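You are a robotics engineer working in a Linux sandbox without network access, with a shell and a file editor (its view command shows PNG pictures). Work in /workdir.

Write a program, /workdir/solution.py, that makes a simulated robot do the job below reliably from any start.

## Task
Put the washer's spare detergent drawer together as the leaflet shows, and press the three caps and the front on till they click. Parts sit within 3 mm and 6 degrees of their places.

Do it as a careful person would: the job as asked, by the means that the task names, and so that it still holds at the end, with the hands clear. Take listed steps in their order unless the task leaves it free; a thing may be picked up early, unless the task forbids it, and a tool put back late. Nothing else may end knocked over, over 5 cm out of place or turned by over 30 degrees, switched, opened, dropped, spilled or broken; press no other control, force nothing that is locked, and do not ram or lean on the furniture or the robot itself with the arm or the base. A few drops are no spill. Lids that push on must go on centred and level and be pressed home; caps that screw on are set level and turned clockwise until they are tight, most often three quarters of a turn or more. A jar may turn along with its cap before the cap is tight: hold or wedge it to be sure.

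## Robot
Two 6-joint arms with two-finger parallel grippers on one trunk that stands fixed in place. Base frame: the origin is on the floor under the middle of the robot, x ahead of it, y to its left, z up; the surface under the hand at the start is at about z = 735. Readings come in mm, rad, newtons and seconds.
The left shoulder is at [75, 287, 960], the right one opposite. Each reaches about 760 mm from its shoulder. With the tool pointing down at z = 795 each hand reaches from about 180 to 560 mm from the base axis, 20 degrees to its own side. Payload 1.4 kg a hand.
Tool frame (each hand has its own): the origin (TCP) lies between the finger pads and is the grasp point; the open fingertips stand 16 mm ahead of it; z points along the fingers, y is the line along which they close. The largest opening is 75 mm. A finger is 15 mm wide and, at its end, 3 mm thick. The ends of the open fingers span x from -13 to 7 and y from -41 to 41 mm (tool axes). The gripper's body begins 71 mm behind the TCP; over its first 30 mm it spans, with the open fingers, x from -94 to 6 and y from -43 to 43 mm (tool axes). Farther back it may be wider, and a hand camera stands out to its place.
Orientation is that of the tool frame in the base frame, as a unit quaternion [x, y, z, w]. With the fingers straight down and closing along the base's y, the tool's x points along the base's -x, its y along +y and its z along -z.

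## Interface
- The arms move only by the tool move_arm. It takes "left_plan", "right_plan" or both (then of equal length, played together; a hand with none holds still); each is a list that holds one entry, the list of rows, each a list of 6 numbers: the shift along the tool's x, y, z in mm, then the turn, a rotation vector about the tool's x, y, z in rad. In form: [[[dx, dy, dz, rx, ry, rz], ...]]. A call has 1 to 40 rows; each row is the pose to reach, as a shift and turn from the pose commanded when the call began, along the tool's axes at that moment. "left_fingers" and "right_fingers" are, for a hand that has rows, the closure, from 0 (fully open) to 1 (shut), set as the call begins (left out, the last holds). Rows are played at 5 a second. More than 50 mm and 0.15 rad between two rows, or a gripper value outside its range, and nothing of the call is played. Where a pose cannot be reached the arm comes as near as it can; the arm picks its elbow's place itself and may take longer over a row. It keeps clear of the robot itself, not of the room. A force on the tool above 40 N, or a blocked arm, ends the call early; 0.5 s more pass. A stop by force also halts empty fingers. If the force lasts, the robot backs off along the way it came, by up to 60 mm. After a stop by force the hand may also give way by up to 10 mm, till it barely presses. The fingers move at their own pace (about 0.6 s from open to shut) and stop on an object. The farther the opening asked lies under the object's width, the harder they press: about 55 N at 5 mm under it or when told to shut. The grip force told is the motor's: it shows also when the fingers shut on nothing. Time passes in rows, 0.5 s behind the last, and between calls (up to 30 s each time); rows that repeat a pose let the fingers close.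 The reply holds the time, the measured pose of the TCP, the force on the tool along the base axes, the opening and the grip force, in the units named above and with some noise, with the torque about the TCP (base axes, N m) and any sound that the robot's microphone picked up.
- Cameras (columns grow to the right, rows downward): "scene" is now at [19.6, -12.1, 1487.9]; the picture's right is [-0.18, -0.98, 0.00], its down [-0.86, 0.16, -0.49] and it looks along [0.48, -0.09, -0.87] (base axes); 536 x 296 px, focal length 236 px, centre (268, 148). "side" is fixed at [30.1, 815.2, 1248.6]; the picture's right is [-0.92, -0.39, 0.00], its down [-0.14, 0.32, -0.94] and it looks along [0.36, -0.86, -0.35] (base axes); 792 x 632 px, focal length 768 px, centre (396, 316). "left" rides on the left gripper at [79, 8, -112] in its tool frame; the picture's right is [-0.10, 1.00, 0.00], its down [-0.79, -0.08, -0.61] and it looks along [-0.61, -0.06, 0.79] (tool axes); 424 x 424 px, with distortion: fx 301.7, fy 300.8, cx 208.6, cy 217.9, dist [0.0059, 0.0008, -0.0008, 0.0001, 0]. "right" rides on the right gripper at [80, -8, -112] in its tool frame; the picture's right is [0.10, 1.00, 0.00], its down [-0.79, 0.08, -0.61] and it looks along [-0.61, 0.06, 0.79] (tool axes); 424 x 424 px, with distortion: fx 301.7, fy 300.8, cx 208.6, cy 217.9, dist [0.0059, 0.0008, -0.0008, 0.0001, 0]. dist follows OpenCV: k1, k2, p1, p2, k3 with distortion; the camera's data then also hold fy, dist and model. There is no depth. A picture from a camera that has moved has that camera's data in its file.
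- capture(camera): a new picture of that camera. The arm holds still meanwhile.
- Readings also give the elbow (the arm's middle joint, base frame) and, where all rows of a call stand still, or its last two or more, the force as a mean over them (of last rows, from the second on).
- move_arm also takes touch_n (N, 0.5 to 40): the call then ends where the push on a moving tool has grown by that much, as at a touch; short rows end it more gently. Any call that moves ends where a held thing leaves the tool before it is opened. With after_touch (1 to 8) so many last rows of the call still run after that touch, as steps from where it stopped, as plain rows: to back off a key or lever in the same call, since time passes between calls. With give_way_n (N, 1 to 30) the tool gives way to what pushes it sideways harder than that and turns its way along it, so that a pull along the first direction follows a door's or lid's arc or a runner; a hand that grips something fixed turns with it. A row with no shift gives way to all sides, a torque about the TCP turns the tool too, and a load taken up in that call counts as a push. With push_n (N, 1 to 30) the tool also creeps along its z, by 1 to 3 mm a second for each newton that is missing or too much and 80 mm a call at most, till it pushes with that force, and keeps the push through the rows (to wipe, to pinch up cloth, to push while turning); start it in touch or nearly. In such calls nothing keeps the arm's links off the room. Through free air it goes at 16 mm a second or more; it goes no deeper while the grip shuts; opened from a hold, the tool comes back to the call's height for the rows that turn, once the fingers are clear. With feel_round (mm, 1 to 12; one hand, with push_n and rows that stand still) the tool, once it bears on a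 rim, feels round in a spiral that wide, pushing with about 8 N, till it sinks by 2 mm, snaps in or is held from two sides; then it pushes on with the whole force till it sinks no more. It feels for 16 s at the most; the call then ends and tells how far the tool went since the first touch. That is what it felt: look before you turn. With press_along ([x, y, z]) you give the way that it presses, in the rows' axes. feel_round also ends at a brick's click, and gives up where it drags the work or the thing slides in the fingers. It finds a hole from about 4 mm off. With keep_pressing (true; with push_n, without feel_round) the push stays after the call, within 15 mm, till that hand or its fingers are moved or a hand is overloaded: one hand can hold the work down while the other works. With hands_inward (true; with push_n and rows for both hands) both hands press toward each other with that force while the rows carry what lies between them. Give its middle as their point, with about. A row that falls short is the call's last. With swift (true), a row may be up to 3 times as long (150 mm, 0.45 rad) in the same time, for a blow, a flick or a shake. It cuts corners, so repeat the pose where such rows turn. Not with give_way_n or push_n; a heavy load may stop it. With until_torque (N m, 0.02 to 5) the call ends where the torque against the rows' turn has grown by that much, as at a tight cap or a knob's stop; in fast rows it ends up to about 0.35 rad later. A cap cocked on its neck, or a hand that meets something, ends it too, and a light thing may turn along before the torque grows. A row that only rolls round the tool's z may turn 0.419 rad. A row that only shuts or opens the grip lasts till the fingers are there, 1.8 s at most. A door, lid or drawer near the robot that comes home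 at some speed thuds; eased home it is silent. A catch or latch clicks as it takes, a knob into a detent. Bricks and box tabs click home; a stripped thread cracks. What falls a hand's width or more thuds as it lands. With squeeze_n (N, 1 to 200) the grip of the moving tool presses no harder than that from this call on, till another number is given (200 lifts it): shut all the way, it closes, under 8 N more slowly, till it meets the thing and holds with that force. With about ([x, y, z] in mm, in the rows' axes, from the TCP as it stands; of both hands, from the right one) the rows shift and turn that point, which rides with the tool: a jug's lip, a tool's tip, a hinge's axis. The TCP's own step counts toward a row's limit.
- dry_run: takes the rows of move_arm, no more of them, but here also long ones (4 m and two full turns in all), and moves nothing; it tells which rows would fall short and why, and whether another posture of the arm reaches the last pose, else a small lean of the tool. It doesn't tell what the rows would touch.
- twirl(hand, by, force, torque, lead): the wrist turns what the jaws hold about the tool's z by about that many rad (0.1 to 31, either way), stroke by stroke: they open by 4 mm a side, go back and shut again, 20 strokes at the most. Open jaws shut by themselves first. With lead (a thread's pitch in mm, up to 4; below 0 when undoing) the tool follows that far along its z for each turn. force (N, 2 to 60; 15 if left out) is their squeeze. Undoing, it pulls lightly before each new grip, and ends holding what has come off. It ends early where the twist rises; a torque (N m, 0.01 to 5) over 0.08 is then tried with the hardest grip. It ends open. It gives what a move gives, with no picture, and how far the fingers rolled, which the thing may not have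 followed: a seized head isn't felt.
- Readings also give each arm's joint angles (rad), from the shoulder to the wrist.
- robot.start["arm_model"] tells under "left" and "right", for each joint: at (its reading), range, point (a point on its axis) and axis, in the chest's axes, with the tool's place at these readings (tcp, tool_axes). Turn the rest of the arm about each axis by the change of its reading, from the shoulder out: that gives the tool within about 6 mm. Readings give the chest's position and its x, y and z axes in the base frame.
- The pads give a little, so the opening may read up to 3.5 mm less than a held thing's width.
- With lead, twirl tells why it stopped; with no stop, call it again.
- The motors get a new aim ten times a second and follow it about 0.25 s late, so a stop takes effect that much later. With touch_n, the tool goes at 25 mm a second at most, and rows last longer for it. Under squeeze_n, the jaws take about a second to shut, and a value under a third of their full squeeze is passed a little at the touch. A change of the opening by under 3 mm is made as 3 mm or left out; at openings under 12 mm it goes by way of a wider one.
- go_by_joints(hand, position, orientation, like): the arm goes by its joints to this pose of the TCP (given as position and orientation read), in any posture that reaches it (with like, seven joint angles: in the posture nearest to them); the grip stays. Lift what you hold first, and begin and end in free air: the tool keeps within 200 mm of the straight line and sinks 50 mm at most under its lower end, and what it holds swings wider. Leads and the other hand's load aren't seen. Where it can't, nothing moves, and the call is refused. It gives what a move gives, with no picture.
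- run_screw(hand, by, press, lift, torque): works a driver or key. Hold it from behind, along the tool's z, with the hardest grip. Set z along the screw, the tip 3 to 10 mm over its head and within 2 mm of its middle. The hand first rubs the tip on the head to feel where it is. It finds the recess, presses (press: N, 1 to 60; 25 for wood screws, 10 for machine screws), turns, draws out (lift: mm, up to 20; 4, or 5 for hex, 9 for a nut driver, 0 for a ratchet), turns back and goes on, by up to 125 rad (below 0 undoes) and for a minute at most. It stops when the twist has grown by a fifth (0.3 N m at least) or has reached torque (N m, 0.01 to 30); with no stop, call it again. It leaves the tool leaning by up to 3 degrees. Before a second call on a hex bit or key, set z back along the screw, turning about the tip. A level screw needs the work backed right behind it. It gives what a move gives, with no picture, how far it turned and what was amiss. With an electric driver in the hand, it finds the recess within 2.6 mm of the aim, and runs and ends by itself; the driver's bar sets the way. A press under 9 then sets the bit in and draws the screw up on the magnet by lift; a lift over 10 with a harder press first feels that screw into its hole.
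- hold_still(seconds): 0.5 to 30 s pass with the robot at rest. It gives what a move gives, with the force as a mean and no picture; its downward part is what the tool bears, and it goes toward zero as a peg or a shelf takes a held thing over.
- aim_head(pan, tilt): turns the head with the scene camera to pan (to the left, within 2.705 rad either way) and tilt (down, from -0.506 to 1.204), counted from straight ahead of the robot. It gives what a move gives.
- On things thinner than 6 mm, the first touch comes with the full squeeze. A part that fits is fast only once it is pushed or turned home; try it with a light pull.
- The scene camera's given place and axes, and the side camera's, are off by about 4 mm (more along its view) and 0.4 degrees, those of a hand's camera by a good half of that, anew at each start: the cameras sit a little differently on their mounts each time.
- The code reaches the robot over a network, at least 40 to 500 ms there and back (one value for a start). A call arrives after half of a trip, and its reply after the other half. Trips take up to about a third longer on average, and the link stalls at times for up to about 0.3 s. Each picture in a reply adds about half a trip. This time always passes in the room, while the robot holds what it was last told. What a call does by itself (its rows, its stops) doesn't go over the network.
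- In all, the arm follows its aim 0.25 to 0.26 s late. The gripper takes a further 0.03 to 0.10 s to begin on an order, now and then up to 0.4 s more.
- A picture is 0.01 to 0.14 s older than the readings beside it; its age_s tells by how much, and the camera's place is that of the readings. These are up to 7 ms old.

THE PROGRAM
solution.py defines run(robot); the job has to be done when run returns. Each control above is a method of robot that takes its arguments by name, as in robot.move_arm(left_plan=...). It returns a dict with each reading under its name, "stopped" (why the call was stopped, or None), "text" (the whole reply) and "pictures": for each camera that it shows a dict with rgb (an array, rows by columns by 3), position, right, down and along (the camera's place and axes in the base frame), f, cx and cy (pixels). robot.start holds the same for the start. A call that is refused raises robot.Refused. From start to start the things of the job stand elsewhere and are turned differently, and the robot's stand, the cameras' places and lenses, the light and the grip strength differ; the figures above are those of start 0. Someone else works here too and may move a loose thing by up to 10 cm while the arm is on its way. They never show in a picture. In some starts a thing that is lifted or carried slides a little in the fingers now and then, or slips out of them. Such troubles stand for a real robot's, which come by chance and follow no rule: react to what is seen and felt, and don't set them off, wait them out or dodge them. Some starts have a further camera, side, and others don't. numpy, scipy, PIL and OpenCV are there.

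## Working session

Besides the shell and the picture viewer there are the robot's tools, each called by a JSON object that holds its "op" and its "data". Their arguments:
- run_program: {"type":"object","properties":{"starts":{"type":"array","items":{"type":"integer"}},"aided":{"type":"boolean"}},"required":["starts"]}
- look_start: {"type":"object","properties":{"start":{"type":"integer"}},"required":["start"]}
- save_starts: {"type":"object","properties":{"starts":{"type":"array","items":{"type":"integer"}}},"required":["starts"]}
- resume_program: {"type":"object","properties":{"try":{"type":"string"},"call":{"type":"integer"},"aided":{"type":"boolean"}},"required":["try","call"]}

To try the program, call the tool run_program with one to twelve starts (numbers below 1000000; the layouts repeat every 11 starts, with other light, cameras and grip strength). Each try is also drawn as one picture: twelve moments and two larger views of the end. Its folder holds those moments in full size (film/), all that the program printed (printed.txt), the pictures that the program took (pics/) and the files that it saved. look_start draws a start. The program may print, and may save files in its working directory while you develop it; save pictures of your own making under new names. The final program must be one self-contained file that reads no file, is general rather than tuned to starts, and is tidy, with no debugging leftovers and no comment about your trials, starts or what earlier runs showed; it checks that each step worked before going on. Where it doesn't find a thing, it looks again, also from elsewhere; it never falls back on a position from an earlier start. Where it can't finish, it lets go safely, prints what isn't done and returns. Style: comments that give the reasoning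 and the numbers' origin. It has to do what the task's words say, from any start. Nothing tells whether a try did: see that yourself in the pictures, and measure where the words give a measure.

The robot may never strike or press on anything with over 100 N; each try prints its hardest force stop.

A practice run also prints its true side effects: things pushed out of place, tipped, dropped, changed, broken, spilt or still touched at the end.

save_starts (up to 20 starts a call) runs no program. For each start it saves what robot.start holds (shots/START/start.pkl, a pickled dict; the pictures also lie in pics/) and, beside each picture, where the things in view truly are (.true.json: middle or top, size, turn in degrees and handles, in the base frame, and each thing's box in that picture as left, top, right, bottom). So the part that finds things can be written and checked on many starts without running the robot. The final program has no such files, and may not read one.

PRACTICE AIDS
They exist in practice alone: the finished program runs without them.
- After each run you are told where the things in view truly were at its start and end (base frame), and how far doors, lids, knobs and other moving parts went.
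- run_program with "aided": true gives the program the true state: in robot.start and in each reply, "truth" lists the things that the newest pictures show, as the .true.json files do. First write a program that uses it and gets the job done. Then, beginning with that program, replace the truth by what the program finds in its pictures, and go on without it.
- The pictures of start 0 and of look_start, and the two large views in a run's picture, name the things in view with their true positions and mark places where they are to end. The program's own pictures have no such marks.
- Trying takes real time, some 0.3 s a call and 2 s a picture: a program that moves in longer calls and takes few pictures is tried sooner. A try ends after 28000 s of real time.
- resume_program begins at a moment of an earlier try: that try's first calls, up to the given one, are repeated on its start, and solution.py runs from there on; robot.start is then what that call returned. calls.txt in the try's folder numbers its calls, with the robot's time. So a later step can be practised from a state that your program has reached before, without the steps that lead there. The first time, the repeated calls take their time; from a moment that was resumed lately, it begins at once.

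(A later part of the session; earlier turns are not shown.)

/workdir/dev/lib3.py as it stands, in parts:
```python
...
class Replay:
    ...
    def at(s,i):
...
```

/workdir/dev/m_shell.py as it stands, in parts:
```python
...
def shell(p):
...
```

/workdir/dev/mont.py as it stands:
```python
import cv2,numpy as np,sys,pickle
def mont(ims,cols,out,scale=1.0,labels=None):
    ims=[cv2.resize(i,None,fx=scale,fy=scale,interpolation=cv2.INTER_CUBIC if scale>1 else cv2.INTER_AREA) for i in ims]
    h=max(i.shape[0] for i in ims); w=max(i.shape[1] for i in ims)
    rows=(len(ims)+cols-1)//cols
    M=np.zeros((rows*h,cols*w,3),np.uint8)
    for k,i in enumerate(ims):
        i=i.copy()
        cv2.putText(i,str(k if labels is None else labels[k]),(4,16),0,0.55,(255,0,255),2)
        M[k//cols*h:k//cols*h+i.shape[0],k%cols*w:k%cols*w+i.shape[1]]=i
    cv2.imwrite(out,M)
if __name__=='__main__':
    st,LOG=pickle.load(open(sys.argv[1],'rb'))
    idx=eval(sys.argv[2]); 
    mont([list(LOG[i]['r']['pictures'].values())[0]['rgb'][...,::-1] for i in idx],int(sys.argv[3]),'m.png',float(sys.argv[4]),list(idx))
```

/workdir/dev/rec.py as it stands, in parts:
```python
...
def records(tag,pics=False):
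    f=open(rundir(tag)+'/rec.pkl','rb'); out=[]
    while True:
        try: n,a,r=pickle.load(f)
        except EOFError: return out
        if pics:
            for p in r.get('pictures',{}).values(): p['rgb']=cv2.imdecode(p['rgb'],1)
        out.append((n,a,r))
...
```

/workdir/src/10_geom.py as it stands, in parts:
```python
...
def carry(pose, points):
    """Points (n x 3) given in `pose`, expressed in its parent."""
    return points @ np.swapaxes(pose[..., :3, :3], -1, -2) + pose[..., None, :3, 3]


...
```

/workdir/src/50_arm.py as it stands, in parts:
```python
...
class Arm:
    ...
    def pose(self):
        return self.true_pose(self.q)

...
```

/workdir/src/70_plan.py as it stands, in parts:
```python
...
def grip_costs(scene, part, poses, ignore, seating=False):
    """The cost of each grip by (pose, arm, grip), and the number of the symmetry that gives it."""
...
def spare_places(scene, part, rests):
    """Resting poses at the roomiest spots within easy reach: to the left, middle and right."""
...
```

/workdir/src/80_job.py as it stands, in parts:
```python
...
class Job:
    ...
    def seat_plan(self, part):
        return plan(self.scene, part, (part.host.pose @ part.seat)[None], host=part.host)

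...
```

{"op": "run_program", "data": {"starts": [0,3,4,7], "aided": true}}

```text
start 0: the program ran to its end; ended at 1036 s after 479 calls; force stops 0; side effects: none; picture: runs/012_start0/film.png
truly, at the start (base frame, mm): detergent drawer shell middle [445.0, -33.0, 762.0], turned -81.0 degrees; divider middle [454.0, -320.0, 772.0], turned -81.0 degrees; divider middle [463.0, -380.0, 772.0], turned -81.0 degrees; green insert middle [433.0, 139.0, 767.0], turned -148.0 degrees; yellow insert middle [373.0, 229.0, 767.0], turned -90.0 degrees; blue insert middle [556.0, 261.0, 766.0], turned 158.0 degrees; green siphon cap middle [533.0, -504.0, 745.0], turned -20.0 degrees; yellow siphon cap middle [542.0, -306.0, 765.0], turned -81.0 degrees; blue siphon cap middle [459.0, 267.0, 765.0], turned -81.0 degrees; drawer front middle [511.0, -208.0, 761.0], turned -79.0 degrees; washer drawer parts board middle [476.0, -39.0, 745.0], turned -81.0 degrees
truly, at the end (base frame, mm): detergent drawer shell middle [277.0, 5.0, 753.0], turned 101.0 degrees; divider middle [316.0, -43.0, 767.0], turned -79.0 degrees; divider middle [301.0, 40.0, 767.0], turned -80.0 degrees; green insert middle [261.0, -79.0, 762.0], turned 101.0 degrees; yellow insert middle [247.0, -7.0, 762.0], turned 101.0 degrees; blue insert middle [234.0, 67.0, 762.0], turned 101.0 degrees; green siphon cap middle [261.0, -79.0, 778.0], turned -67.0 degrees; yellow siphon cap middle [247.0, -7.0, 778.0], turned -124.0 degrees; blue siphon cap middle [234.0, 67.0, 778.0], turned -162.0 degrees; drawer front middle [510.0, -208.0, 761.0], turned -72.0 degrees; small folded t-shirt middle [308.0, 777.0, 766.0], turned -89.0 degrees; small folded t-shirt middle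 [307.0, 780.0, 745.0], turned -91.0 degrees
the green cap isn't home
Not done: front

start 3: the program ran to its end; ended at 1272 s after 586 calls; force stops 0; side effects: none; picture: runs/012_start3/film.png
truly, at the start (base frame, mm): detergent drawer shell middle [453.0, -54.0, 762.0], turned -86.0 degrees; divider middle [437.0, -341.0, 772.0], turned -86.0 degrees; divider middle [441.0, -400.0, 772.0], turned -86.0 degrees; green insert middle [591.0, 0.0, 767.0], turned 137.0 degrees; yellow insert middle [433.0, 187.0, 767.0], turned 9.0 degrees; blue insert middle [582.0, 206.0, 767.0], turned -144.0 degrees; green siphon cap middle [541.0, -433.0, 755.0], turned -177.0 degrees; yellow siphon cap middle [527.0, -335.0, 765.0], turned -86.0 degrees; blue siphon cap middle [494.0, 244.0, 765.0], turned -86.0 degrees; drawer front middle [467.0, -263.0, 770.0], turned -86.0 degrees; washer drawer parts board middle [484.0, -62.0, 745.0], turned -86.0 degrees
truly, at the end (base frame, mm): detergent drawer shell middle [383.0, 353.0, 760.0], turned 104.0 degrees; divider middle [425.0, 308.0, 776.0], turned -76.0 degrees; divider middle [405.0, 390.0, 772.0], turned -76.0 degrees; green insert middle [374.0, 267.0, 773.0], turned 104.0 degrees; yellow insert middle [271.0, 380.0, 763.0], turned -67.0 degrees; blue insert middle [337.0, 414.0, 765.0], turned 104.0 degrees; green siphon cap middle [374.0, 268.0, 789.0], turned 63.0 degrees; yellow siphon cap middle [256.0, 373.0, 763.0], turned -67.0 degrees; blue siphon cap middle [337.0, 415.0, 782.0], turned -162.0 degrees; drawer front middle [467.0, -263.0, 770.0], turned -86.0 degrees; small folded t-shirt middle [308.0, 777.0, 766.0], turned -89.0 degrees; small folded t-shirt middle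 [307.0, 780.0, 745.0], turned -91.0 degrees
the left arm halted: out of reach
the yellow cap isn't home
the yellow cap or its seat is not to be seen
the yellow cap isn't home
Not done: front, yellow cap

start 4: the program ran to its end; ended at 1582 s after 776 calls; force stops 0; side effects: none; picture: runs/012_start4/film.png
truly, at the start (base frame, mm): detergent drawer shell middle [456.0, -11.0, 762.0], turned -91.0 degrees; divider middle [415.0, -295.0, 772.0], turned -91.0 degrees; divider middle [414.0, -355.0, 772.0], turned -91.0 degrees; green insert middle [381.0, 210.0, 767.0], turned -14.0 degrees; yellow insert middle [454.0, 390.0, 763.0], turned -106.0 degrees; blue insert middle [600.0, -93.0, 767.0], turned 73.0 degrees; green siphon cap middle [486.0, -369.0, 755.0], turned 89.0 degrees; yellow siphon cap middle [505.0, -297.0, 765.0], turned -91.0 degrees; blue siphon cap middle [523.0, 283.0, 765.0], turned -91.0 degrees; drawer front middle [452.0, -221.0, 770.0], turned -91.0 degrees; small orange t-shirt middle [501.0, 568.0, 766.0], its own corners (two of the hem, then the upper outer ends) [[469.0, 557.0, 744.0], [495.0, 550.0, 736.0], [559.0, 482.0, 736.0], [474.0, 668.0, 737.0]], the middle of its top edge [545.0, 585.0, 737.0], 21% lying open; small folded t-shirt middle [308.0, 827.0, 766.0], turned -89.0 degrees; small folded t-shirt middle [307.0, 830.0, 745.0], turned -91.0 degrees
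truly, at the end (base frame, mm): detergent drawer shell middle [249.0, 286.0, 758.0], turned 143.0 degrees; divider middle [310.0, 276.0, 774.0], turned -37.0 degrees; divider middle [242.0, 326.0, 774.0], turned -37.0 degrees; green insert middle [295.0, 212.0, 764.0], turned -37.0 degrees; yellow insert middle [317.0, 453.0, 758.0], turned 132.0 degrees; blue insert middle [176.0, 302.0, 765.0], turned -37.0 degrees; green siphon cap middle [294.0, 211.0, 780.0], turned 173.0 degrees; yellow siphon cap middle [317.0, 453.0, 774.0], turned 5.0 degrees; blue siphon cap middle [175.0, 301.0, 781.0], turned -143.0 degrees; drawer front middle [452.0, -221.0, 770.0], turned -91.0 degrees; small folded t-shirt middle [308.0, 827.0, 766.0], turned -89.0 degrees; small folded t-shirt middle [307.0, 830.0, 745.0], turned -91.0 degrees
the blue cap isn't home
the yellow cap isn't home
the green cap isn't home
the green cap isn't home
the yellow cap isn't home
the blue cap isn't home
the yellow cap isn't home
the blue cap or its seat is not to be seen
the left arm halted: stopped in row 23 (left hand): the held thing left the tool; the commanded pose is now the measured one
the yellow cap doesn't lie in the fingers as it should
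the blue cap is not to be seen
the blue cap is not to be seen
Not done: front, yellow cap, blue cap

start 7: the program ran to its end; ended at 748 s after 354 calls; force stops 0; side effects: none; picture: runs/012_start7/film.png
truly, at the start (base frame, mm): detergent drawer shell middle [504.0, 154.0, 762.0], turned -9.0 degrees; divider middle [498.0, -124.0, 772.0], turned -87.0 degrees; divider middle [501.0, -184.0, 772.0], turned -87.0 degrees; green insert middle [636.0, 313.0, 767.0], turned 71.0 degrees; yellow insert middle [461.0, 503.0, 767.0], turned -175.0 degrees; blue insert middle [641.0, 469.0, 767.0], turned 92.0 degrees; green siphon cap middle [590.0, -288.0, 745.0], turned -85.0 degrees; yellow siphon cap middle [588.0, -120.0, 765.0], turned -87.0 degrees; blue siphon cap middle [553.0, 379.0, 755.0], turned 132.0 degrees; drawer front middle [530.0, -47.0, 770.0], turned -87.0 degrees; washer drawer parts board middle [550.0, 154.0, 745.0], turned -87.0 degrees
truly, at the end (base frame, mm): detergent drawer shell middle [314.0, 0.0, 753.0], turned -78.0 degrees; divider middle [273.0, 48.0, 767.0], turned -79.0 degrees; divider middle [291.0, -36.0, 767.0], turned -78.0 degrees; green insert middle [327.0, 86.0, 762.0], turned -78.0 degrees; yellow insert middle [342.0, 13.0, 762.0], turned 102.0 degrees; blue insert middle [359.0, -60.0, 762.0], turned -78.0 degrees; green siphon cap middle [590.0, -288.0, 745.0], turned -85.0 degrees; yellow siphon cap middle [588.0, -120.0, 765.0], turned -87.0 degrees; blue siphon cap middle [551.0, 377.0, 755.0], turned -157.0 degrees; drawer front middle [530.0, -47.0, 770.0], turned -87.0 degrees
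the blue insert isn't home
the blue insert isn't rightly between the fingers
the blue insert isn't rightly between the fingers
the blue insert isn't rightly between the fingers
the blue insert isn't rightly between the fingers
Not done: blue insert, front, green cap, yellow cap, blue cap
```

```bash
cd /workdir; grep -h "PART\|miss\|dipped\|hooked\|wiggled\|went\|TROUBLE\|lowered\|rests\|BLOCKED\|TEXT\|END" runs/012_start0/log.txt | cut -c1-100
```

```text
 38  104 PART first divider
 54  140    miss [ 0.9  -1.43  0.04] [ 0. 28.  0.]
 57  147    miss [-1.36 -1.37 -1.03] [ 0. 28.  0.]
 59  151    miss [ 0.35 -0.09  0.62] [ 0. 28.  0.]
 60  154    dipped [ 0.4 -1.3 -3.5  0.1  0.2 -0.1]
 61  159    hooked [ 0.6  4.5 -3.6 -0.4  0.2  0.6]
 62  162    went [ 0.7  3.2 -3.1  0.2 -0.3  0.1]
 63  170    wiggled [-3.4 -1.4 -8.1  1.1  0.3 -0.1]
 64  172    went [ -3.6   0.9 -16.5   0.4   0.6  -0.4]
 67  179    lowered [-1.57  0.76  0.43  0.03  0.23 -0.1 ]
 70  184    rests [-0.69 -0.16 -0.44 -0.25 -1.3  -0.03] False
 73  192 PART second divider
 88  227    miss [ 4.46 -3.24 -0.55] [ 0. 28.  0.]
 90  231    miss [ 0.89 -0.61 -0.24] [ 0. 28.  0.]
 91  234    dipped [-0.1 -2.8 -3.7  0.2  0.  -0.3]
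 92  240    hooked [-0.3  3.  -8.7 -0.4  0.2  0.2]
 93  242    went [  0.3   0.8 -14.1   0.    0.1   0.2]
 97  251    lowered [ 0.26  1.88 -0.21  0.12 -0.02  0.22]
100  256    rests [-0.21  0.22 -0.79  0.09 -0.13 -0.37] False
103  264 PART yellow insert
118  301    miss [-2.37  1.48 -1.38] [ 35. -28.   0.]
121  308    miss [-0.36 -0.08 -0.23] [ 35. -28.   0.]
122  311    dipped [-1.2  2.6 -3.4  0.1 -0.1  0. ]
123  317    hooked [ 3.7 -2.8 -6.9  0.5  0.3  0.2]
124  319    went [ 2.8 -2.3 -8.1 -0.1 -0.3  0.2]
125  322    lowered [ 2.77 -2.14 23.56 -0.09 -0.26  0.17]
128  326    rests [ 2.26 -0.43 23.89 -0.07  0.23  0.51] False
156  367    rests [ 1.53  0.68  0.22 -0.01  0.77 -0.15] False
159  376 PART green insert
175  414    miss [-1.17  0.35 -0.38] [ 35. -28.   0.]
176  417    dipped [-2.1  2.1 -2.5  0.  -0.1  0.2]
177  423    hooked [ 2.8 -2.1 -6.6  0.6  0.3  0.4]
178  426    went [ 2.1 -1.8 -7.5  0.2  0.1  0.4]
179  428    lowered [ 1.81 -1.37 24.17  0.07 -0.06  0.24]
182  433    rests [ 1.   -0.32 24.43  0.51 -0.37 -0.17] False
209  472    rests [ 2.11  0.86  0.93  0.04  1.25 -0.65] False
212  482 PART blue insert
247  558    miss [-0.58 -0.37  0.71] [ 35. -28.   0.]
248  561    dipped [-3.4  2.7 -3.4  0.1 -0.1 -0.2]
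249  567    hooked [ 2.1 -2.2 -7.1  0.8  0.5  0.3]
250  569    went [ 1.5 -1.9 -7.5 -0.3  0.1  0.1]
251  571    lowered [ 1.84 -1.76 23.62 -0.29 -0.06  0.11]
254  576    rests [ 0.21 -0.01 24.53 -0.71 -0.15  1.  ] False
285  620    rests [-0.25  0.26 -0.04 -0.01 -0.17  0.09] False
288  629 PART blue cap
303  662    miss [-0.53 -0.18  0.86] [5. 0. 0.]
304  665    dipped [ 1.6  0.1 -2.7 -0.1  0.2 -0.3]
305  672    hooked [-2.3  1.5 -8.   0.2  0.1  0.2]
306  675    went [ -1.4   1.8 -13.1   0.1   0.4  -0. ]
308  679    lowered [-1.79  0.65 -0.51 -0.05  0.64 -0.12]
311  684    rests [-0.97  0.63 -1.05  0.56 -0.56  0.13] True
326  707       TEXT heard: snap
329  711    rests [0.72 0.5  1.5  1.34 0.41 0.31] False
332  720 PART yellow cap
348  758    miss [ 1.31 -2.14  0.34] [-4.  4.  0.]
351  766    miss [-0.37  0.73  0.77] [-4.  4.  0.]
352  769    dipped [-1.1  2.  -3.6 -0.3 -0.2  0.1]
353  776    hooked [-1.1  1.  -8.9  0.1  0.6  0. ]
354  778    went [ -1.    0.8 -14.3  -0.    0.5   0.3]
356  783    lowered [-1.    0.56  2.99  0.07  0.37  0.07]
359  788    rests [-1.51  0.93  0.81  1.89  2.39  0.1 ] True
370  807       TEXT heard: snap
373  811    rests [-1.63  1.15  0.64  1.84  2.72  0.1 ] False
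376  820 PART green cap
408  894    miss [ 0.41 -0.55  0.25] [-5.  0.  0.]
409  897    dipped [-0.9  0.2 -2.8 -0.2 -0.5  0.1]
410  904    hooked [ 0.  -0.1 -7.8 -0.2  0.5  0. ]
411  906    went [ -1.1   0.2 -13.   -0.3   0.2   0.3]
413  911    lowered [-0.4   0.15  2.8  -0.3   0.05  0.16]
416  916    rests [-0.55 -0.32  2.59 -0.07 -1.21  0.18] True
431  941       TEXT heard: snap
434  945    rests [-0.59 -0.13  2.05 -0.03 -0.99  1.31] False
449  972    rests [-0.61 -0.47  2.37 -0.45 -1.09  1.94] False
449  972 TROUBLE the green cap isn't home
452  982 PART green cap
465 1007    rests [ 0.31  0.22 -0.27  0.16 -0.62  2.24] False
468 1014 PART front
470 1021 BLOCKED the front can't be gripped
473 1028 PART front
473 1028 BLOCKED the front can't be gripped
475 1031 PART front
475 1031 BLOCKED the front can't be gripped
477 1033 PART front
477 1033 BLOCKED the front can't be gripped
479 1036 PART front
479 1036 BLOCKED the front can't be gripped
479 1036 END cpu 79 real 879
```

```bash
cd /workdir; for s in 3 4 7; do echo == $s; grep -h "PART\|wiggled\|went\|TROUBLE\|rests\|BLOCKED\|TEXT\|END" runs/012_start$s/log.txt | cut -c1-90 | sed 's/  */ /g' | head -62; done
```

```text
== 3
 42 116 PART first divider
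 62 160 went [-0.9 1.3 -3.3 -0.1 0.1 0.1]
 63 168 wiggled [-3.1 -3. -8.5 0.9 0.3 0.1]
 64 170 went [ -2.6 1.3 -16.1 0.4 0.4 -0.2]
 70 182 rests [-1.53 1.45 0.59 0.3 0.51 -1.16] False
 73 189 PART second divider
 97 241 went [ -0.8 1. -13.8 0.2 0.4 0.2]
103 252 rests [ 0.01 1.95 1.12 1.1 0.17 -1.04] False
106 260 PART yellow insert
127 310 went [ 3.6 -2. -8.4 -0.3 -0.6 -0.1]
131 316 rests [ 2.9 -0.69 23.21 -0.44 -0.44 0.17] False
157 350 rests [ 0.83 -0.16 0.03 0.16 -0.15 -0.03] False
160 358 PART blue insert
179 408 went [ 2.6 -1.3 -9. -0.3 -0.1 -0. ]
183 414 rests [ 0.05 -0.02 23.12 -0.71 -0.42 1.14] False
212 451 rests [ 0.79 -0.55 0.05 0.04 -0.28 0.08] False
215 460 PART green insert
234 500 TEXT left hand out of reach, approached as far as the arm can: row 4 (row 4
235 501 TROUBLE the left arm halted: out of reach
238 507 PART green insert
257 551 went [ 2.1 -1.3 -7.8 0.2 -0.1 0.3]
261 558 rests [ 3.22 -0.61 22.84 0.42 -0.56 -0.12] False
291 596 rests [ 1.84 0.03 0.89 0.41 -0.14 -0.43] False
294 604 PART yellow cap
319 664 went [ -3.6 0.6 -14.2 0.1 0.6 -0.2]
324 673 rests [-2.34 -0.39 1.36 -0.68 2.84 -0.2 ] True
339 696 TEXT heard: snap
342 700 rests [-1.81 0.93 3.21 0.95 0.3 -0.44] False
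357 724 rests [-9.66 0.73 4.63 -0.25 12.04 -0.23] False
357 724 TROUBLE the yellow cap isn't home
360 734 PART blue cap
382 789 went [ 0.7 0.3 -13.5 0.2 -0.3 0.3]
387 798 rests [ 0.59 -0.05 3.18 0.14 1.03 0.36] True
400 818 TEXT heard: snap
403 822 rests [ 0.19 0.29 -0.56 0.39 -0.8 0.85] False
406 830 PART green cap
465 974 went [ 0.5 -1.4 -1.7 -0.2 -0. 0.3]
466 983 wiggled [-1.3 -1.7 -1.7 0.1 -0.3 -0.3]
467 985 went [-1.4 -0.8 -1.9 -0.1 0.3 -0.3]
481 1024 went [ 2.2 -1.4 -3. -0.3 -0.7 0.1]
482 1032 wiggled [-0.7 -1.1 -3.9 0.4 -0.5 -0.2]
484 1036 went [ 0.1 1.9 -14.5 0.3 -0. -0. ]
490 1048 rests [-1.27 0.27 -1.28 -0.61 -0.19 0.13] True
507 1076 TEXT heard: snap
510 1080 rests [ 0.46 0.08 -0. 0.4 -0.5 0.36] False
513 1090 PART yellow cap
531 1137 TROUBLE the yellow cap or its seat is not to be seen
543 1163 PART yellow cap
565 1223 went [ -1.1 2.5 -13.6 0.2 0.2 -0.4]
581 1261 rests [-74.94 -40.03 -2.73 4.37 -47.92 3.09] False
581 1261 TROUBLE the yellow cap isn't home
584 1269 PART yellow cap
584 1269 BLOCKED the yellow cap can't be gripped
586 1271 PART yellow cap
586 1271 BLOCKED the yellow cap can't be gripped
586 1271 END cpu 128 real 1179
== 4
 43 117 PART first divider
 67 168 went [-0. 2.6 -3. 0.4 0.1 0.2]
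 68 177 wiggled [-1.3 -0.6 -7.8 1. 0.5 0.1]
 69 179 went [ -1.3 2.3 -15.8 0.4 0.4 -0.3]
 75 190 rests [-0.81 0.25 -0.01 0.32 -0.6 -0.12] False
 78 197 PART second divider
102 248 went [ -0.6 1.5 -15.3 0. 0.3 0.3]
108 260 rests [ 0.67 1.28 1. -0.03 -0.61 0.85] False
111 267 PART green insert
135 323 went [ 3.6 -2.3 -7.1 0.2 -0.2 0.3]
139 330 rests [ 0.59 -0.47 24.62 0.55 0.06 -0.3 ] False
171 371 rests [-0.01 -0.97 -1.09 -0.11 0.11 0.14] False
174 379 PART yellow insert
192 422 went [ 2.8 -2.8 -8.2 -0.3 -0.1 -0. ]
196 429 rests [ 1.4 -0.49 23.2 -0.59 0.56 0.65] False
224 466 rests [ 0.04 -0.4 0.52 -0.02 -0.26 0.69] False
227 475 PART blue insert
268 570 went [-1.3 -1.3 -7.5 -0.1 0. -0.2]
272 577 rests [-1.27 -0.23 23.84 -0.34 0.38 0.1 ] False
298 610 rests [-0.04 -0.86 -1.15 -0.45 -0.1 -0.12] False
301 619 PART blue cap
324 673 went [ 3.8 2.4 -11.2 0.5 -0.7 0.1]
328 680 rests [ 4.88 1.99 13.42 -0.02 -0.88 0.12] True
328 680 TROUBLE the blue cap isn't home
331 688 PART yellow cap
353 742 went [ -1.1 0.5 -14.8 0. 0.2 0.1]
358 751 rests [-0.64 -0.21 3.73 -0.76 -0.18 0.35] True
373 772 TEXT heard: snap
376 776 rests [-0.94 -0.26 3.17 -1.22 -0.5 0.35] False
391 801 rests [-0.94 -0.28 3.18 -1.25 -0.45 0.27] False
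391 801 TROUBLE the yellow cap isn't home
394 809 PART green cap
451 934 went [ -0.2 -0.4 -14.3 -0.1 0.5 0.1]
456 943 rests [-0.94 0. 3.05 0.13 -0.16 0.16] True
470 963 TEXT heard: snap
473 967 rests [-0.87 -0.64 2.89 -0.89 -1.06 0.44] False
487 989 rests [-0.87 -0.94 3.88 -1.17 -1.6 0.3 ] False
487 989 TROUBLE the green cap isn't home
490 998 PART green cap
503 1022 rests [ 0.48 -1.32 2.92 -2.46 -2.39 1.22] False
519 1048 rests [ 2.47 -2.67 1.03 -3.97 -3.91 4.38] False
519 1048 TROUBLE the green cap isn't home
522 1056 PART yellow cap
549 1097 rests [-1.27 -1.01 4.07 -2.73 3.12 2.41] False
571 1127 rests [-1.67 -0.97 3.92 -0.9 1.62 3.22] False
571 1127 TROUBLE the yellow cap isn't home
574 1135 PART blue cap
593 1181 went [ 1. 1. -14.3 0.2 -0.1 0.2]
598 1190 rests [ 0.99 0.75 2.87 1.34 -0.08 0.16] True
613 1213 TEXT heard: snap
616 1217 rests [ 2.34 1.13 3.42 1.94 -0.71 -0.01] False
632 1241 rests [ 3.22 1.86 4.46 2.85 -1.42 0.76] False
632 1241 TROUBLE the blue cap isn't home
635 1249 PART yellow cap
656 1284 rests [-3.35 -2.12 3.06 -3.52 5.55 3.5 ] False
656 1284 TROUBLE the yellow cap isn't home
659 1291 PART blue cap
672 1325 TROUBLE the blue cap or its seat is not to be seen
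684 1351 PART green cap
694 1379 TEXT stopped in row 23 (left hand): the held thing left the tool; the comma
695 1380 TROUBLE the left arm halted: stopped in row 23 (left hand): the held thing left t
702 1392 PART green cap
== 7
 38 95 PART second divider
 58 140 went [ 0.4 -2.5 -14.1 -0.2 -0.4 0.3]
 65 153 rests [ 0.66 0.14 0.15 -0.49 -0.1 0.11] False
 68 161 PART first divider
 87 203 went [ 0.5 -2.1 -13.6 -0.1 -0.3 0.3]
 94 216 rests [-0.49 -0.29 0.45 -0.56 -0.32 -0.92] False
 97 224 PART yellow insert
116 269 went [-2.4 -2.7 -8.1 -0.1 0.4 -0.3]
120 276 rests [ 0.52 -0.44 23.9 0.17 0.36 -0.22] False
148 311 rests [ 0.04 -0.61 -0.99 -0.03 0.13 -0.11] False
151 319 PART green insert
191 411 went [-0.2 -2.1 -7.6 -0.1 0.2 -0.3]
195 418 rests [ 0.26 -0.29 22.8 0.11 0.16 -0.65] False
221 452 rests [ 0.05 0.26 -0.28 0.36 0.02 -0.43] False
224 460 PART blue insert
261 539 went [-2.8 2.9 -5.6 -0.2 -0.3 0.4]
262 547 wiggled [ 4. 4.2 -5.5 0.2 -0.1 0.2]
263 550 went [ 2.6 1.5 -7. 0.3 -0.7 0.1]
267 556 rests [ 0.02 1.78 23.84 0.24 -0.5 -0.51] False
298 596 rests [-3.25 3.09 3.63 0.41 -0.17 0.14] False
298 596 TROUBLE the blue insert isn't home
301 604 PART blue insert
310 627 TROUBLE the blue insert isn't rightly between the fingers
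313 636 PART blue insert
324 662 TROUBLE the blue insert isn't rightly between the fingers
327 670 PART blue insert
338 697 TROUBLE the blue insert isn't rightly between the fingers
341 705 PART blue insert
353 741 TROUBLE the blue insert isn't rightly between the fingers
354 748 END cpu 54 real 628
```

```bash
cd /workdir; sed -n '/^267 /,/^301 /p' runs/012_start7/log.txt | cut -c1-120; python3 - <<'EOF'
import sys,cv2; sys.path.insert(0,'dev')
from mont import mont
L=[(7,267),(7,298),(4,358),(4,376),(4,391),(4,328)]
mont([cv2.imread('runs/012_start%d/v%03d.jpg'%k)[100:620,170:690] for k in L],3,'m.png',1.0,L)
EOF
```

```text
267  556       follow shell 0.52 jump 3.5 0.8
267  556       follow blue insert 0.61 jump 2.0 0.7
267  556    rests [ 0.02  1.78 23.84  0.24 -0.5  -0.51] False
269  560       follow shell 0.52 jump 1.4 0.7
269  560       ASTRAY
269  560       follow shell 0.64 jump 3.3 0.7
269  560       follow blue insert 0.40 jump 3.9 0.7
269  560       ASTRAY
269  560       follow blue insert 0.72 jump 4.2 0.6
270  563    settle [ 0.04 -0.36 -1.44] [ 0.03 -0.49  0.57 -0.28 -0.02  0.05] [ 0.11 -0.26 -0.21 -0.19  0.07 -0.2 ]
271  563       follow shell 0.59 jump 0.8 0.1
271  563       follow blue insert 0.66 jump 0.2 0.1
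272  567    settle [-0.14  0.18 -0.01] [-0.04 -0.01  0.01 -0.05  0.09  0.09] [ 0.08 -0.26 -0.2  -0.22  0.13 -0.14]
274  570    press 4.0 [ 0.2 -1.5 -0.1  0.3  0.1 -0. ] [-1.0, 1.4, 3.6] False
275  571    press 6.5 [ 0.2 -0.6 -0.   0.3 -0.1 -0.1] [0.0, -2.0, 7.3] False
276  572    press 9.0 [ 0.4 -0.7  0.9  0.3  0.  -0.1] [1.0, -1.7, 10.0] False
277  573    press 11.5 [ 0.  -1.6  1.4  0.3  0.  -0. ] [2.8, -4.6, 14.3] False
278  574    press 14.0 [ 1.1 -2.   3.3  0.3  0.2 -0. ] [1.5, -2.8, 14.8] False
279  575    press 14.0 [ 0.7 -1.7  3.4  0.3  0.1 -0. ] [2.0, -1.8, 15.8] False
280  576    press 16.5 [ 1.  -1.9  4.3  0.3  0.2 -0. ] [0.0, -1.0, 15.0] False
281  577    press 19.0 [ 0.7 -1.9  5.5  0.3  0.1 -0. ] [1.1, -0.8, 18.9] False
282  578    press 19.0 [ 0.7 -1.7  6.6  0.3  0.1 -0. ] [1.0, -1.6, 19.4] False
283  579    press 19.0 [ 0.2 -1.5  7.4  0.2 -0.1 -0. ] [1.3, -1.5, 19.9] False
284  580    press 21.5 [ 0.9 -1.8  9.3  0.3  0.1 -0. ] [-0.7, 0.3, 19.4] False
285  581    press 21.5 [ 0.2 -1.7 11.1  0.   0.1  0.1] [-1.0, -1.2, 20.3] False
286  582    press 21.5 [ 0.5 -2.3 13.3  0.2  0.1 -0. ] [-0.3, -2.2, 20.3] False
287  583    press 21.5 [ 0.4 -2.3 14.1  0.1  0.1 -0. ] [-0.6, -1.0, 20.6] False
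288  584    press 24.0 [ 0.3 -1.4 22.4  0.3  0.2 -0. ] [-1.9, 0.2, 20.1] False
289  585    press 24.0 [ 1.1 -2.4 25.3  0.5  0.2 -0. ] [1.7, -3.4, 24.7] False
290  586    press 24.0 [ 1.  -2.3 25.4  0.5  0.1 -0. ] [0.0, -3.8, 25.5] False
291  587    press 26.5 [ 0.7 -3.3 26.1  0.5  0.1 -0. ] [1.4, -2.8, 26.7] False
292  588    press 29.0 [ 1.1 -3.5 27.2  0.6  0.3 -0. ] [-1.2, 0.9, 30.1] False
293  589    press 29.0 [ 1.  -3.4 26.7  0.6  0.3 -0. ] [-0.6, -0.7, 29.4] False
294  590    press 31.5 [ 2.7 -4.3 30.9  0.8  0.7 -0.1] [0.4, -3.5, 30.8] False
295  592    press 31.5 [ 1.9 -3.9 31.   0.7  0.5 -0. ] [0.2, -2.9, 31.3] False
298  596       follow shell 0.62 jump 1.4 0.3
298  596       follow blue insert 0.78 jump 0.9 1.0
298  596    rests [-3.25  3.09  3.63  0.41 -0.17  0.14] False
298  596 TROUBLE the blue insert isn't home
301  604       follow shell 0.59 jump 1.2 0.2
```

View /workdir/m.png

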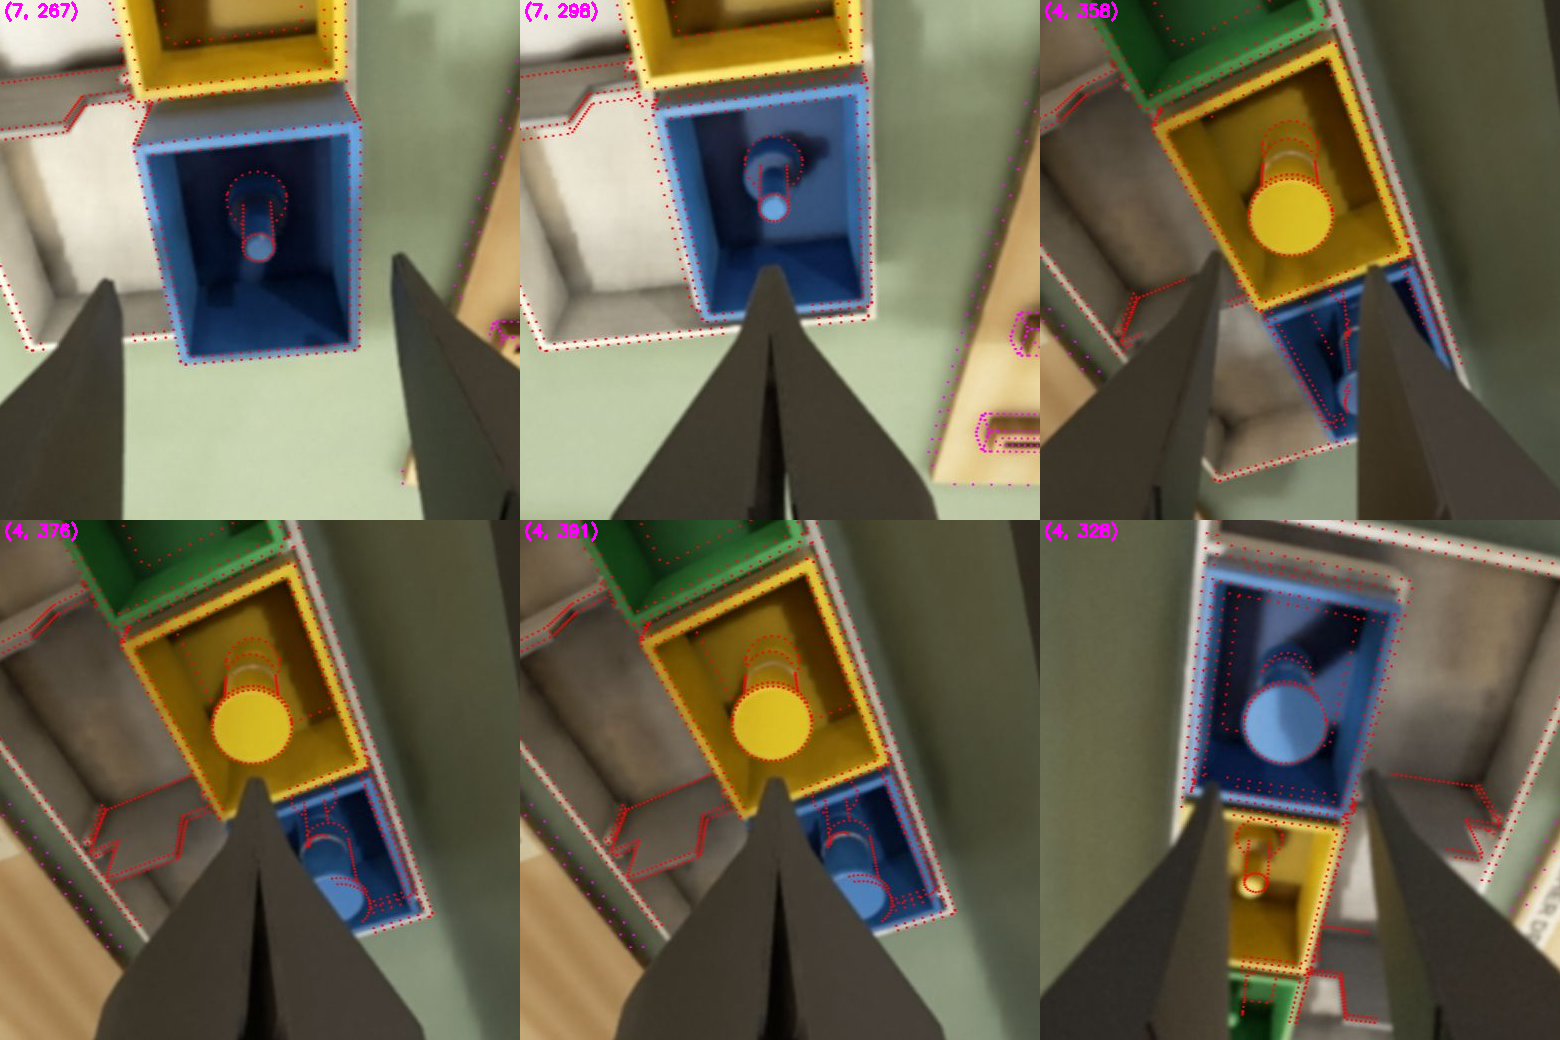

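```bash
cd /workdir/dev; export OMP_NUM_THREADS=1; python3 - <<'EOF'
from lib3 import *
for tag in ('12:0','12:7'):
    R=records(tag); last=None; o=[]
    for i,(n,a,r) in enumerate(R):
        for t in r.get('truth',[]) if n=='capture' else []:
            if 'shell' in t['name']:
                c=(*map(int,t['centre'][:2]),int(t['yaw']))
                if last is None or max(abs(np.subtract(c,last)))>1: o.append('%d:%s'%(i,c)); last=c
    print(tag,' '.join(o))
rp=Replay('12:0'); sc=rp.scene; arm,things=rp.at(max(rp.snaps)); f=sc.front
print(things[-1].name,f.pose.round(2),f.known)
start=grip_costs(sc,f,f.pose[None],(f,))[0][0]
seat=grip_costs(sc,f,(sc.shell.pose@f.seat)[None],(f,sc.shell),True)[0][0]
print([(int(i),int(j),round(start[i,j],1)) for i,j in zip(*np.nonzero(np.isfinite(start)))]); print([(int(i),int(j),round(seat[i,j],1)) for i,j in zip(*np.nonzero(np.isfinite(seat)))])
print(len(spare_places(sc,f,f.rests[:4]))); print(rp.job.seat_plan(f).cost)
EOF
sed -n '/^465 /,/^473 /p' ../runs/012_start0/log.txt | cut -c1-120
```

```text
12:0 2:(445, -33, -81) 25:(441, -34, -81) 28:(269, -2, 100) 30:(272, -3, 100) 70:(272, -6, 100) 100:(269, -6, 101) 128:(273, -1, 101) 182:(275, 1, 102) 254:(276, 5, 101)
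12:7 2:(504, 154, -9) 27:(319, 2, -80) 65:(317, 2, -81) 94:(314, 1, -80) 120:(312, 4, -80) 267:(311, -1, -79) 341:(313, 0, -78)
front [[  -0.02   -0.95    0.32  507.19]
 [   0.05   -0.32   -0.95 -180.21]
 [   1.     -0.01    0.05  760.09]
 [   0.      0.      0.      1.  ]] True
[(1, 27, np.float64(1.4)), (1, 29, np.float64(2.5)), (1, 31, np.float64(4.3)), (1, 53, np.float64(1.0)), (1, 55, np.float64(1.4)), (1, 57, np.float64(2.5)), (1, 59, np.float64(4.3))]
[(0, 2, np.float64(0.3)), (0, 4, np.float64(7.8)), (0, 6, np.float64(27.8)), (0, 8, np.float64(38.2))]
192
inf
465 1007       follow shell 0.64 jump 1.6 0.3
465 1007       follow green insert 0.78 jump 0.4 0.1
465 1007       follow green cap 0.71 jump 0.3 0.9
465 1007    rests [ 0.31  0.22 -0.27  0.16 -0.62  2.24] False
468 1014       follow shell 0.59 jump 2.6 0.1
468 1014       follow front 0.68 jump 0.2 0.0
468 1014 PART front
470 1021       hunt front 0.66 True (False,)
470 1021       follow front 0.77 jump 7.5 1.1
470 1021 BLOCKED the front can't be gripped
473 1028       follow shell 0.61 jump 0.6 0.0
```

```bash
cd /workdir/dev; export OMP_NUM_THREADS=1; cat > t9.py <<'EOF'
from lib3 import *
rp=Replay('12:0'); sc=rp.scene; arm,things=rp.at(max(rp.snaps)); f=sc.front
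start=grip_costs(sc,f,f.pose[None],(f,))[0][0]
seat=grip_costs(sc,f,(sc.shell.pose@f.seat)[None],(f,sc.shell),True)[0][0]
P=spare_places(sc,f,f.rests[:4]); C=np.isfinite(grip_costs(sc,f,P,(f,))[0])
print(np.unique(carry(P,f.shape.middle[None])[:,0,:2].round(),axis=0))
G=np.isfinite(start)
for k in range(5):
    pl=(C&G).any((1,2)); G=G|C[pl].any(0)
    print(k,pl.sum(),[int((pl&(np.abs(P[:,2,:3]-r[2]).max(1)<.01)).sum()) for r in f.rests[:4]],np.nonzero(G[0])[0],np.nonzero(G[1])[0])
for i,g in enumerate(f.grips):
    if i%2==0: print(i,g.tool[:3,2].round(2),g.tool[:3,3].round(),g.width,end=' | ')
EOF
python3 t9.py; cp ../runs/012_start0/v473.jpg ../m.jpg
```

```text
[[ 300. -380.]
 [ 300.  460.]
 [ 320. -460.]
 [ 360.  420.]]
0 23 [0, 15, 8, 0] [] [18 20 21 22 23 24 25 26 27 28 29 30 31 32 33 41 42 43 46 48 49 50 51 52 53 54 55 56 57 58 59 60 61]
1 56 [0, 24, 24, 8] [] [12 14 15 16 17 18 19 20 21 22 23 24 25 26 27 28 29 30 31 32 33 38 39 40 41 42 43 44 45 46 47 48 49 50 51 52 53 54 55 56 57 58 59 60 61]
2 77 [5, 24, 24, 24] [] [ 0  1  2  3  4  5  6  7  8  9 10 11 12 13 14 15 16 17 18 19 20 21 22 23 24 25 26 27 28 29 30 31 32 33 34 35 36 37 38 39 40 41 42 43 44 45 46 47 48 49 50 51 52 53 54 55 56 57 58 59 60 61]
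3 96 [24, 24, 24, 24] [] [ 0  1  2  3  4  5  6  7  8  9 10 11 12 13 14 15 16 17 18 19 20 21 22 23 24 25 26 27 28 29 30 31 32 33 34 35 36 37 38 39 40 41 42 43 44 45 46 47 48 49 50 51 52 53 54 55 56 57 58 59 60 61]
4 96 [24, 24, 24, 24] [] [ 0  1  2  3  4  5  6  7  8  9 10 11 12 13 14 15 16 17 18 19 20 21 22 23 24 25 26 27 28 29 30 31 32 33 34 35 36 37 38 39 40 41 42 43 44 45 46 47 48 49 50 51 52 53 54 55 56 57 58 59 60 61]
0 [ 0.   -0.26 -0.97] [  0. -27.  58.] 26.6 | 2 [ 0.  0. -1.] [  0. -30.  59.] 26.6 | 4 [ 0.    0.26 -0.97] [  0. -33.  58.] 26.6 | 6 [ 0.    0.26 -0.97] [  0. -61.  47.] 26.6 | 8 [ 0.    0.5  -0.87] [  0. -63.  48.] 26.6 | 10 [ 0.    0.71 -0.71] [  0. -67.  49.] 26.6 | 12 [ 0.    0.87 -0.5 ] [  0. -66.  45.] 26.6 | 14 [ 0.    0.97 -0.26] [  0. -65.  43.] 26.6 | 16 [-0.5   0.87  0.  ] [ 10. -31.  26.] 52.7 | 18 [-0.71  0.71  0.  ] [ 13. -32.  26.] 52.7 | 20 [-0.87  0.5   0.  ] [ 12. -29.  26.] 52.7 | 22 [-0.97  0.26  0.  ] [ 12. -27.  26.] 52.7 | 24 [-1.  0.  0.] [ 12. -25.  26.] 52.7 | 26 [-0.97 -0.26  0.  ] [ 12. -23.  26.] 52.7 | 28 [-0.87 -0.5   0.  ] [ 12. -21.  26.] 52.7 | 30 [-0.71 -0.71  0.  ] [ 13. -18.  26.] 52.7 | 32 [-0.5  -0.87  0.  ] [ 10. -19.  26.] 52.7 | 34 [ 0.   -0.26 -0.97] [ 0. 61. 47.] 26.6 | 36 [ 0.   -0.5  -0.87] [ 0. 63. 48.] 26.6 | 38 [ 0.   -0.71 -0.71] [ 0. 67. 49.] 26.6 | 40 [ 0.   -0.87 -0.5 ] [ 0. 66. 45.] 26.6 | 42 [ 0.   -0.97 -0.26] [ 0. 65. 43.] 26.6 | 44 [-0.5   0.87  0.  ] [10. 19. 26.] 52.7 | 46 [-0.71  0.71  0.  ] [13. 18. 26.] 52.7 | 48 [-0.87  0.5   0.  ] [12. 21. 26.] 52.7 | 50 [-0.97  0.26  0.  ] [12. 23. 26.] 52.7 | 52 [-1.  0.  0.] [12. 25. 26.] 52.7 | 54 [-0.97 -0.26  0.  ] [12. 27. 26.] 52.7 | 56 [-0.87 -0.5   0.  ] [12. 29. 26.] 52.7 | 58 [-0.71 -0.71  0.  ] [13. 32. 26.] 52.7 | 60 [-0.5  -0.87  0.  ] [10.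 31. 26.] 52.7 | 
```

View /workdir/m.jpg

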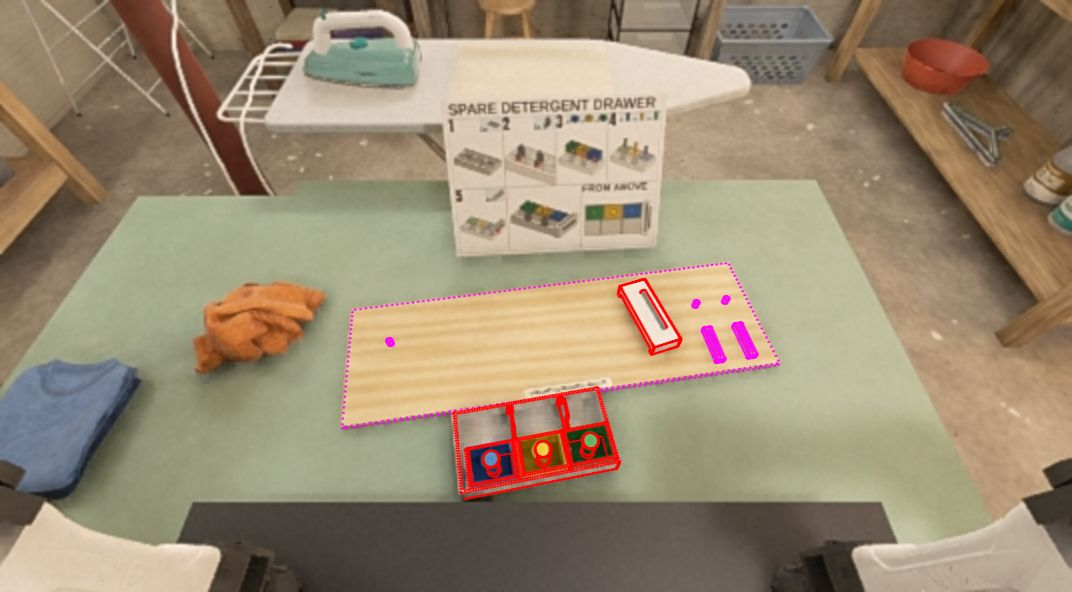

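```bash
cd /workdir; sed -n '/^23[0-5] /p' runs/012_start3/log.txt | cut -c1-220; python3 dev/rec.py 12:3 230-235; cd dev; python3 - <<'EOF'
from lib3 import *
R=records('12:3'); n,a,r=R[234]; print(np.array(a['left_plan'][0]).round(2)[:6], R[233][2].get('left_joint angles'),R[232][2].get('left_joint angles'), r['left_joint angles'])
EOF
```

```text
230  492       follow green insert 0.81 jump 0.3 0.1
231  494    lower 25.3 [-4.2 -0.7 17.5]
232  497    lower 17.5 [ 0.2  0.7 16.5]
232  497    set down [ 0.7  0.6 -1.4  0.1 -0.3 -0.1]
234  500       TEXT left hand out of reach, approached as far as the arm can: row 4 (row 4: the arm would meet the robot's body; short by 11.0 mm and 0.0 rad)
235  501 TROUBLE the left arm halted: out of reach
230 capt l 
231 move l t494.1 rows 8 [314.8, 352.1, 779.4] F[-0.7, -1.0, -0.2] w55.4 g34 
232 move l t496.6 rows 9 [318.6, 353.5, 778.3] F[-4.6, -1.7, 13.5] w55.4 g34 
233 move l t498.6 rows 7 [319.0, 353.7, 776.1] F[1.5, -1.1, -3.1] w74.9 g0 
234 move l t500.0 rows 9 [308.1, 350.1, 794.2] F[2.0, 1.4, -0.3] w74.9 g0 
235 go_b l t500.8 rows 0 [307.2, 350.0, 793.6] F[-0.1, -0.2, -0.8] w74.9 g0 
[[  6.67   3.33  -4.06  -0.02   0.01  -0.  ]
 [  6.79   3.28 -11.72  -0.02   0.01  -0.  ]
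 [  6.89   3.2  -21.56  -0.02   0.01  -0.  ]
 [  6.98   3.11 -32.47  -0.02   0.01  -0.  ]
 [  6.87   2.98 -40.15  -0.02   0.01  -0.  ]
 [  6.86   2.95 -43.45  -0.02   0.01  -0.  ]] [-0.148, 0.122, 0.0, 2.717, -0.209, 1.752, 0.358] [-0.148, 0.11, 0.0, 2.717, -0.199, 1.751, 0.358] [-0.134, -0.009, 0.0, 2.737, -0.094, 1.765, 0.368]
```

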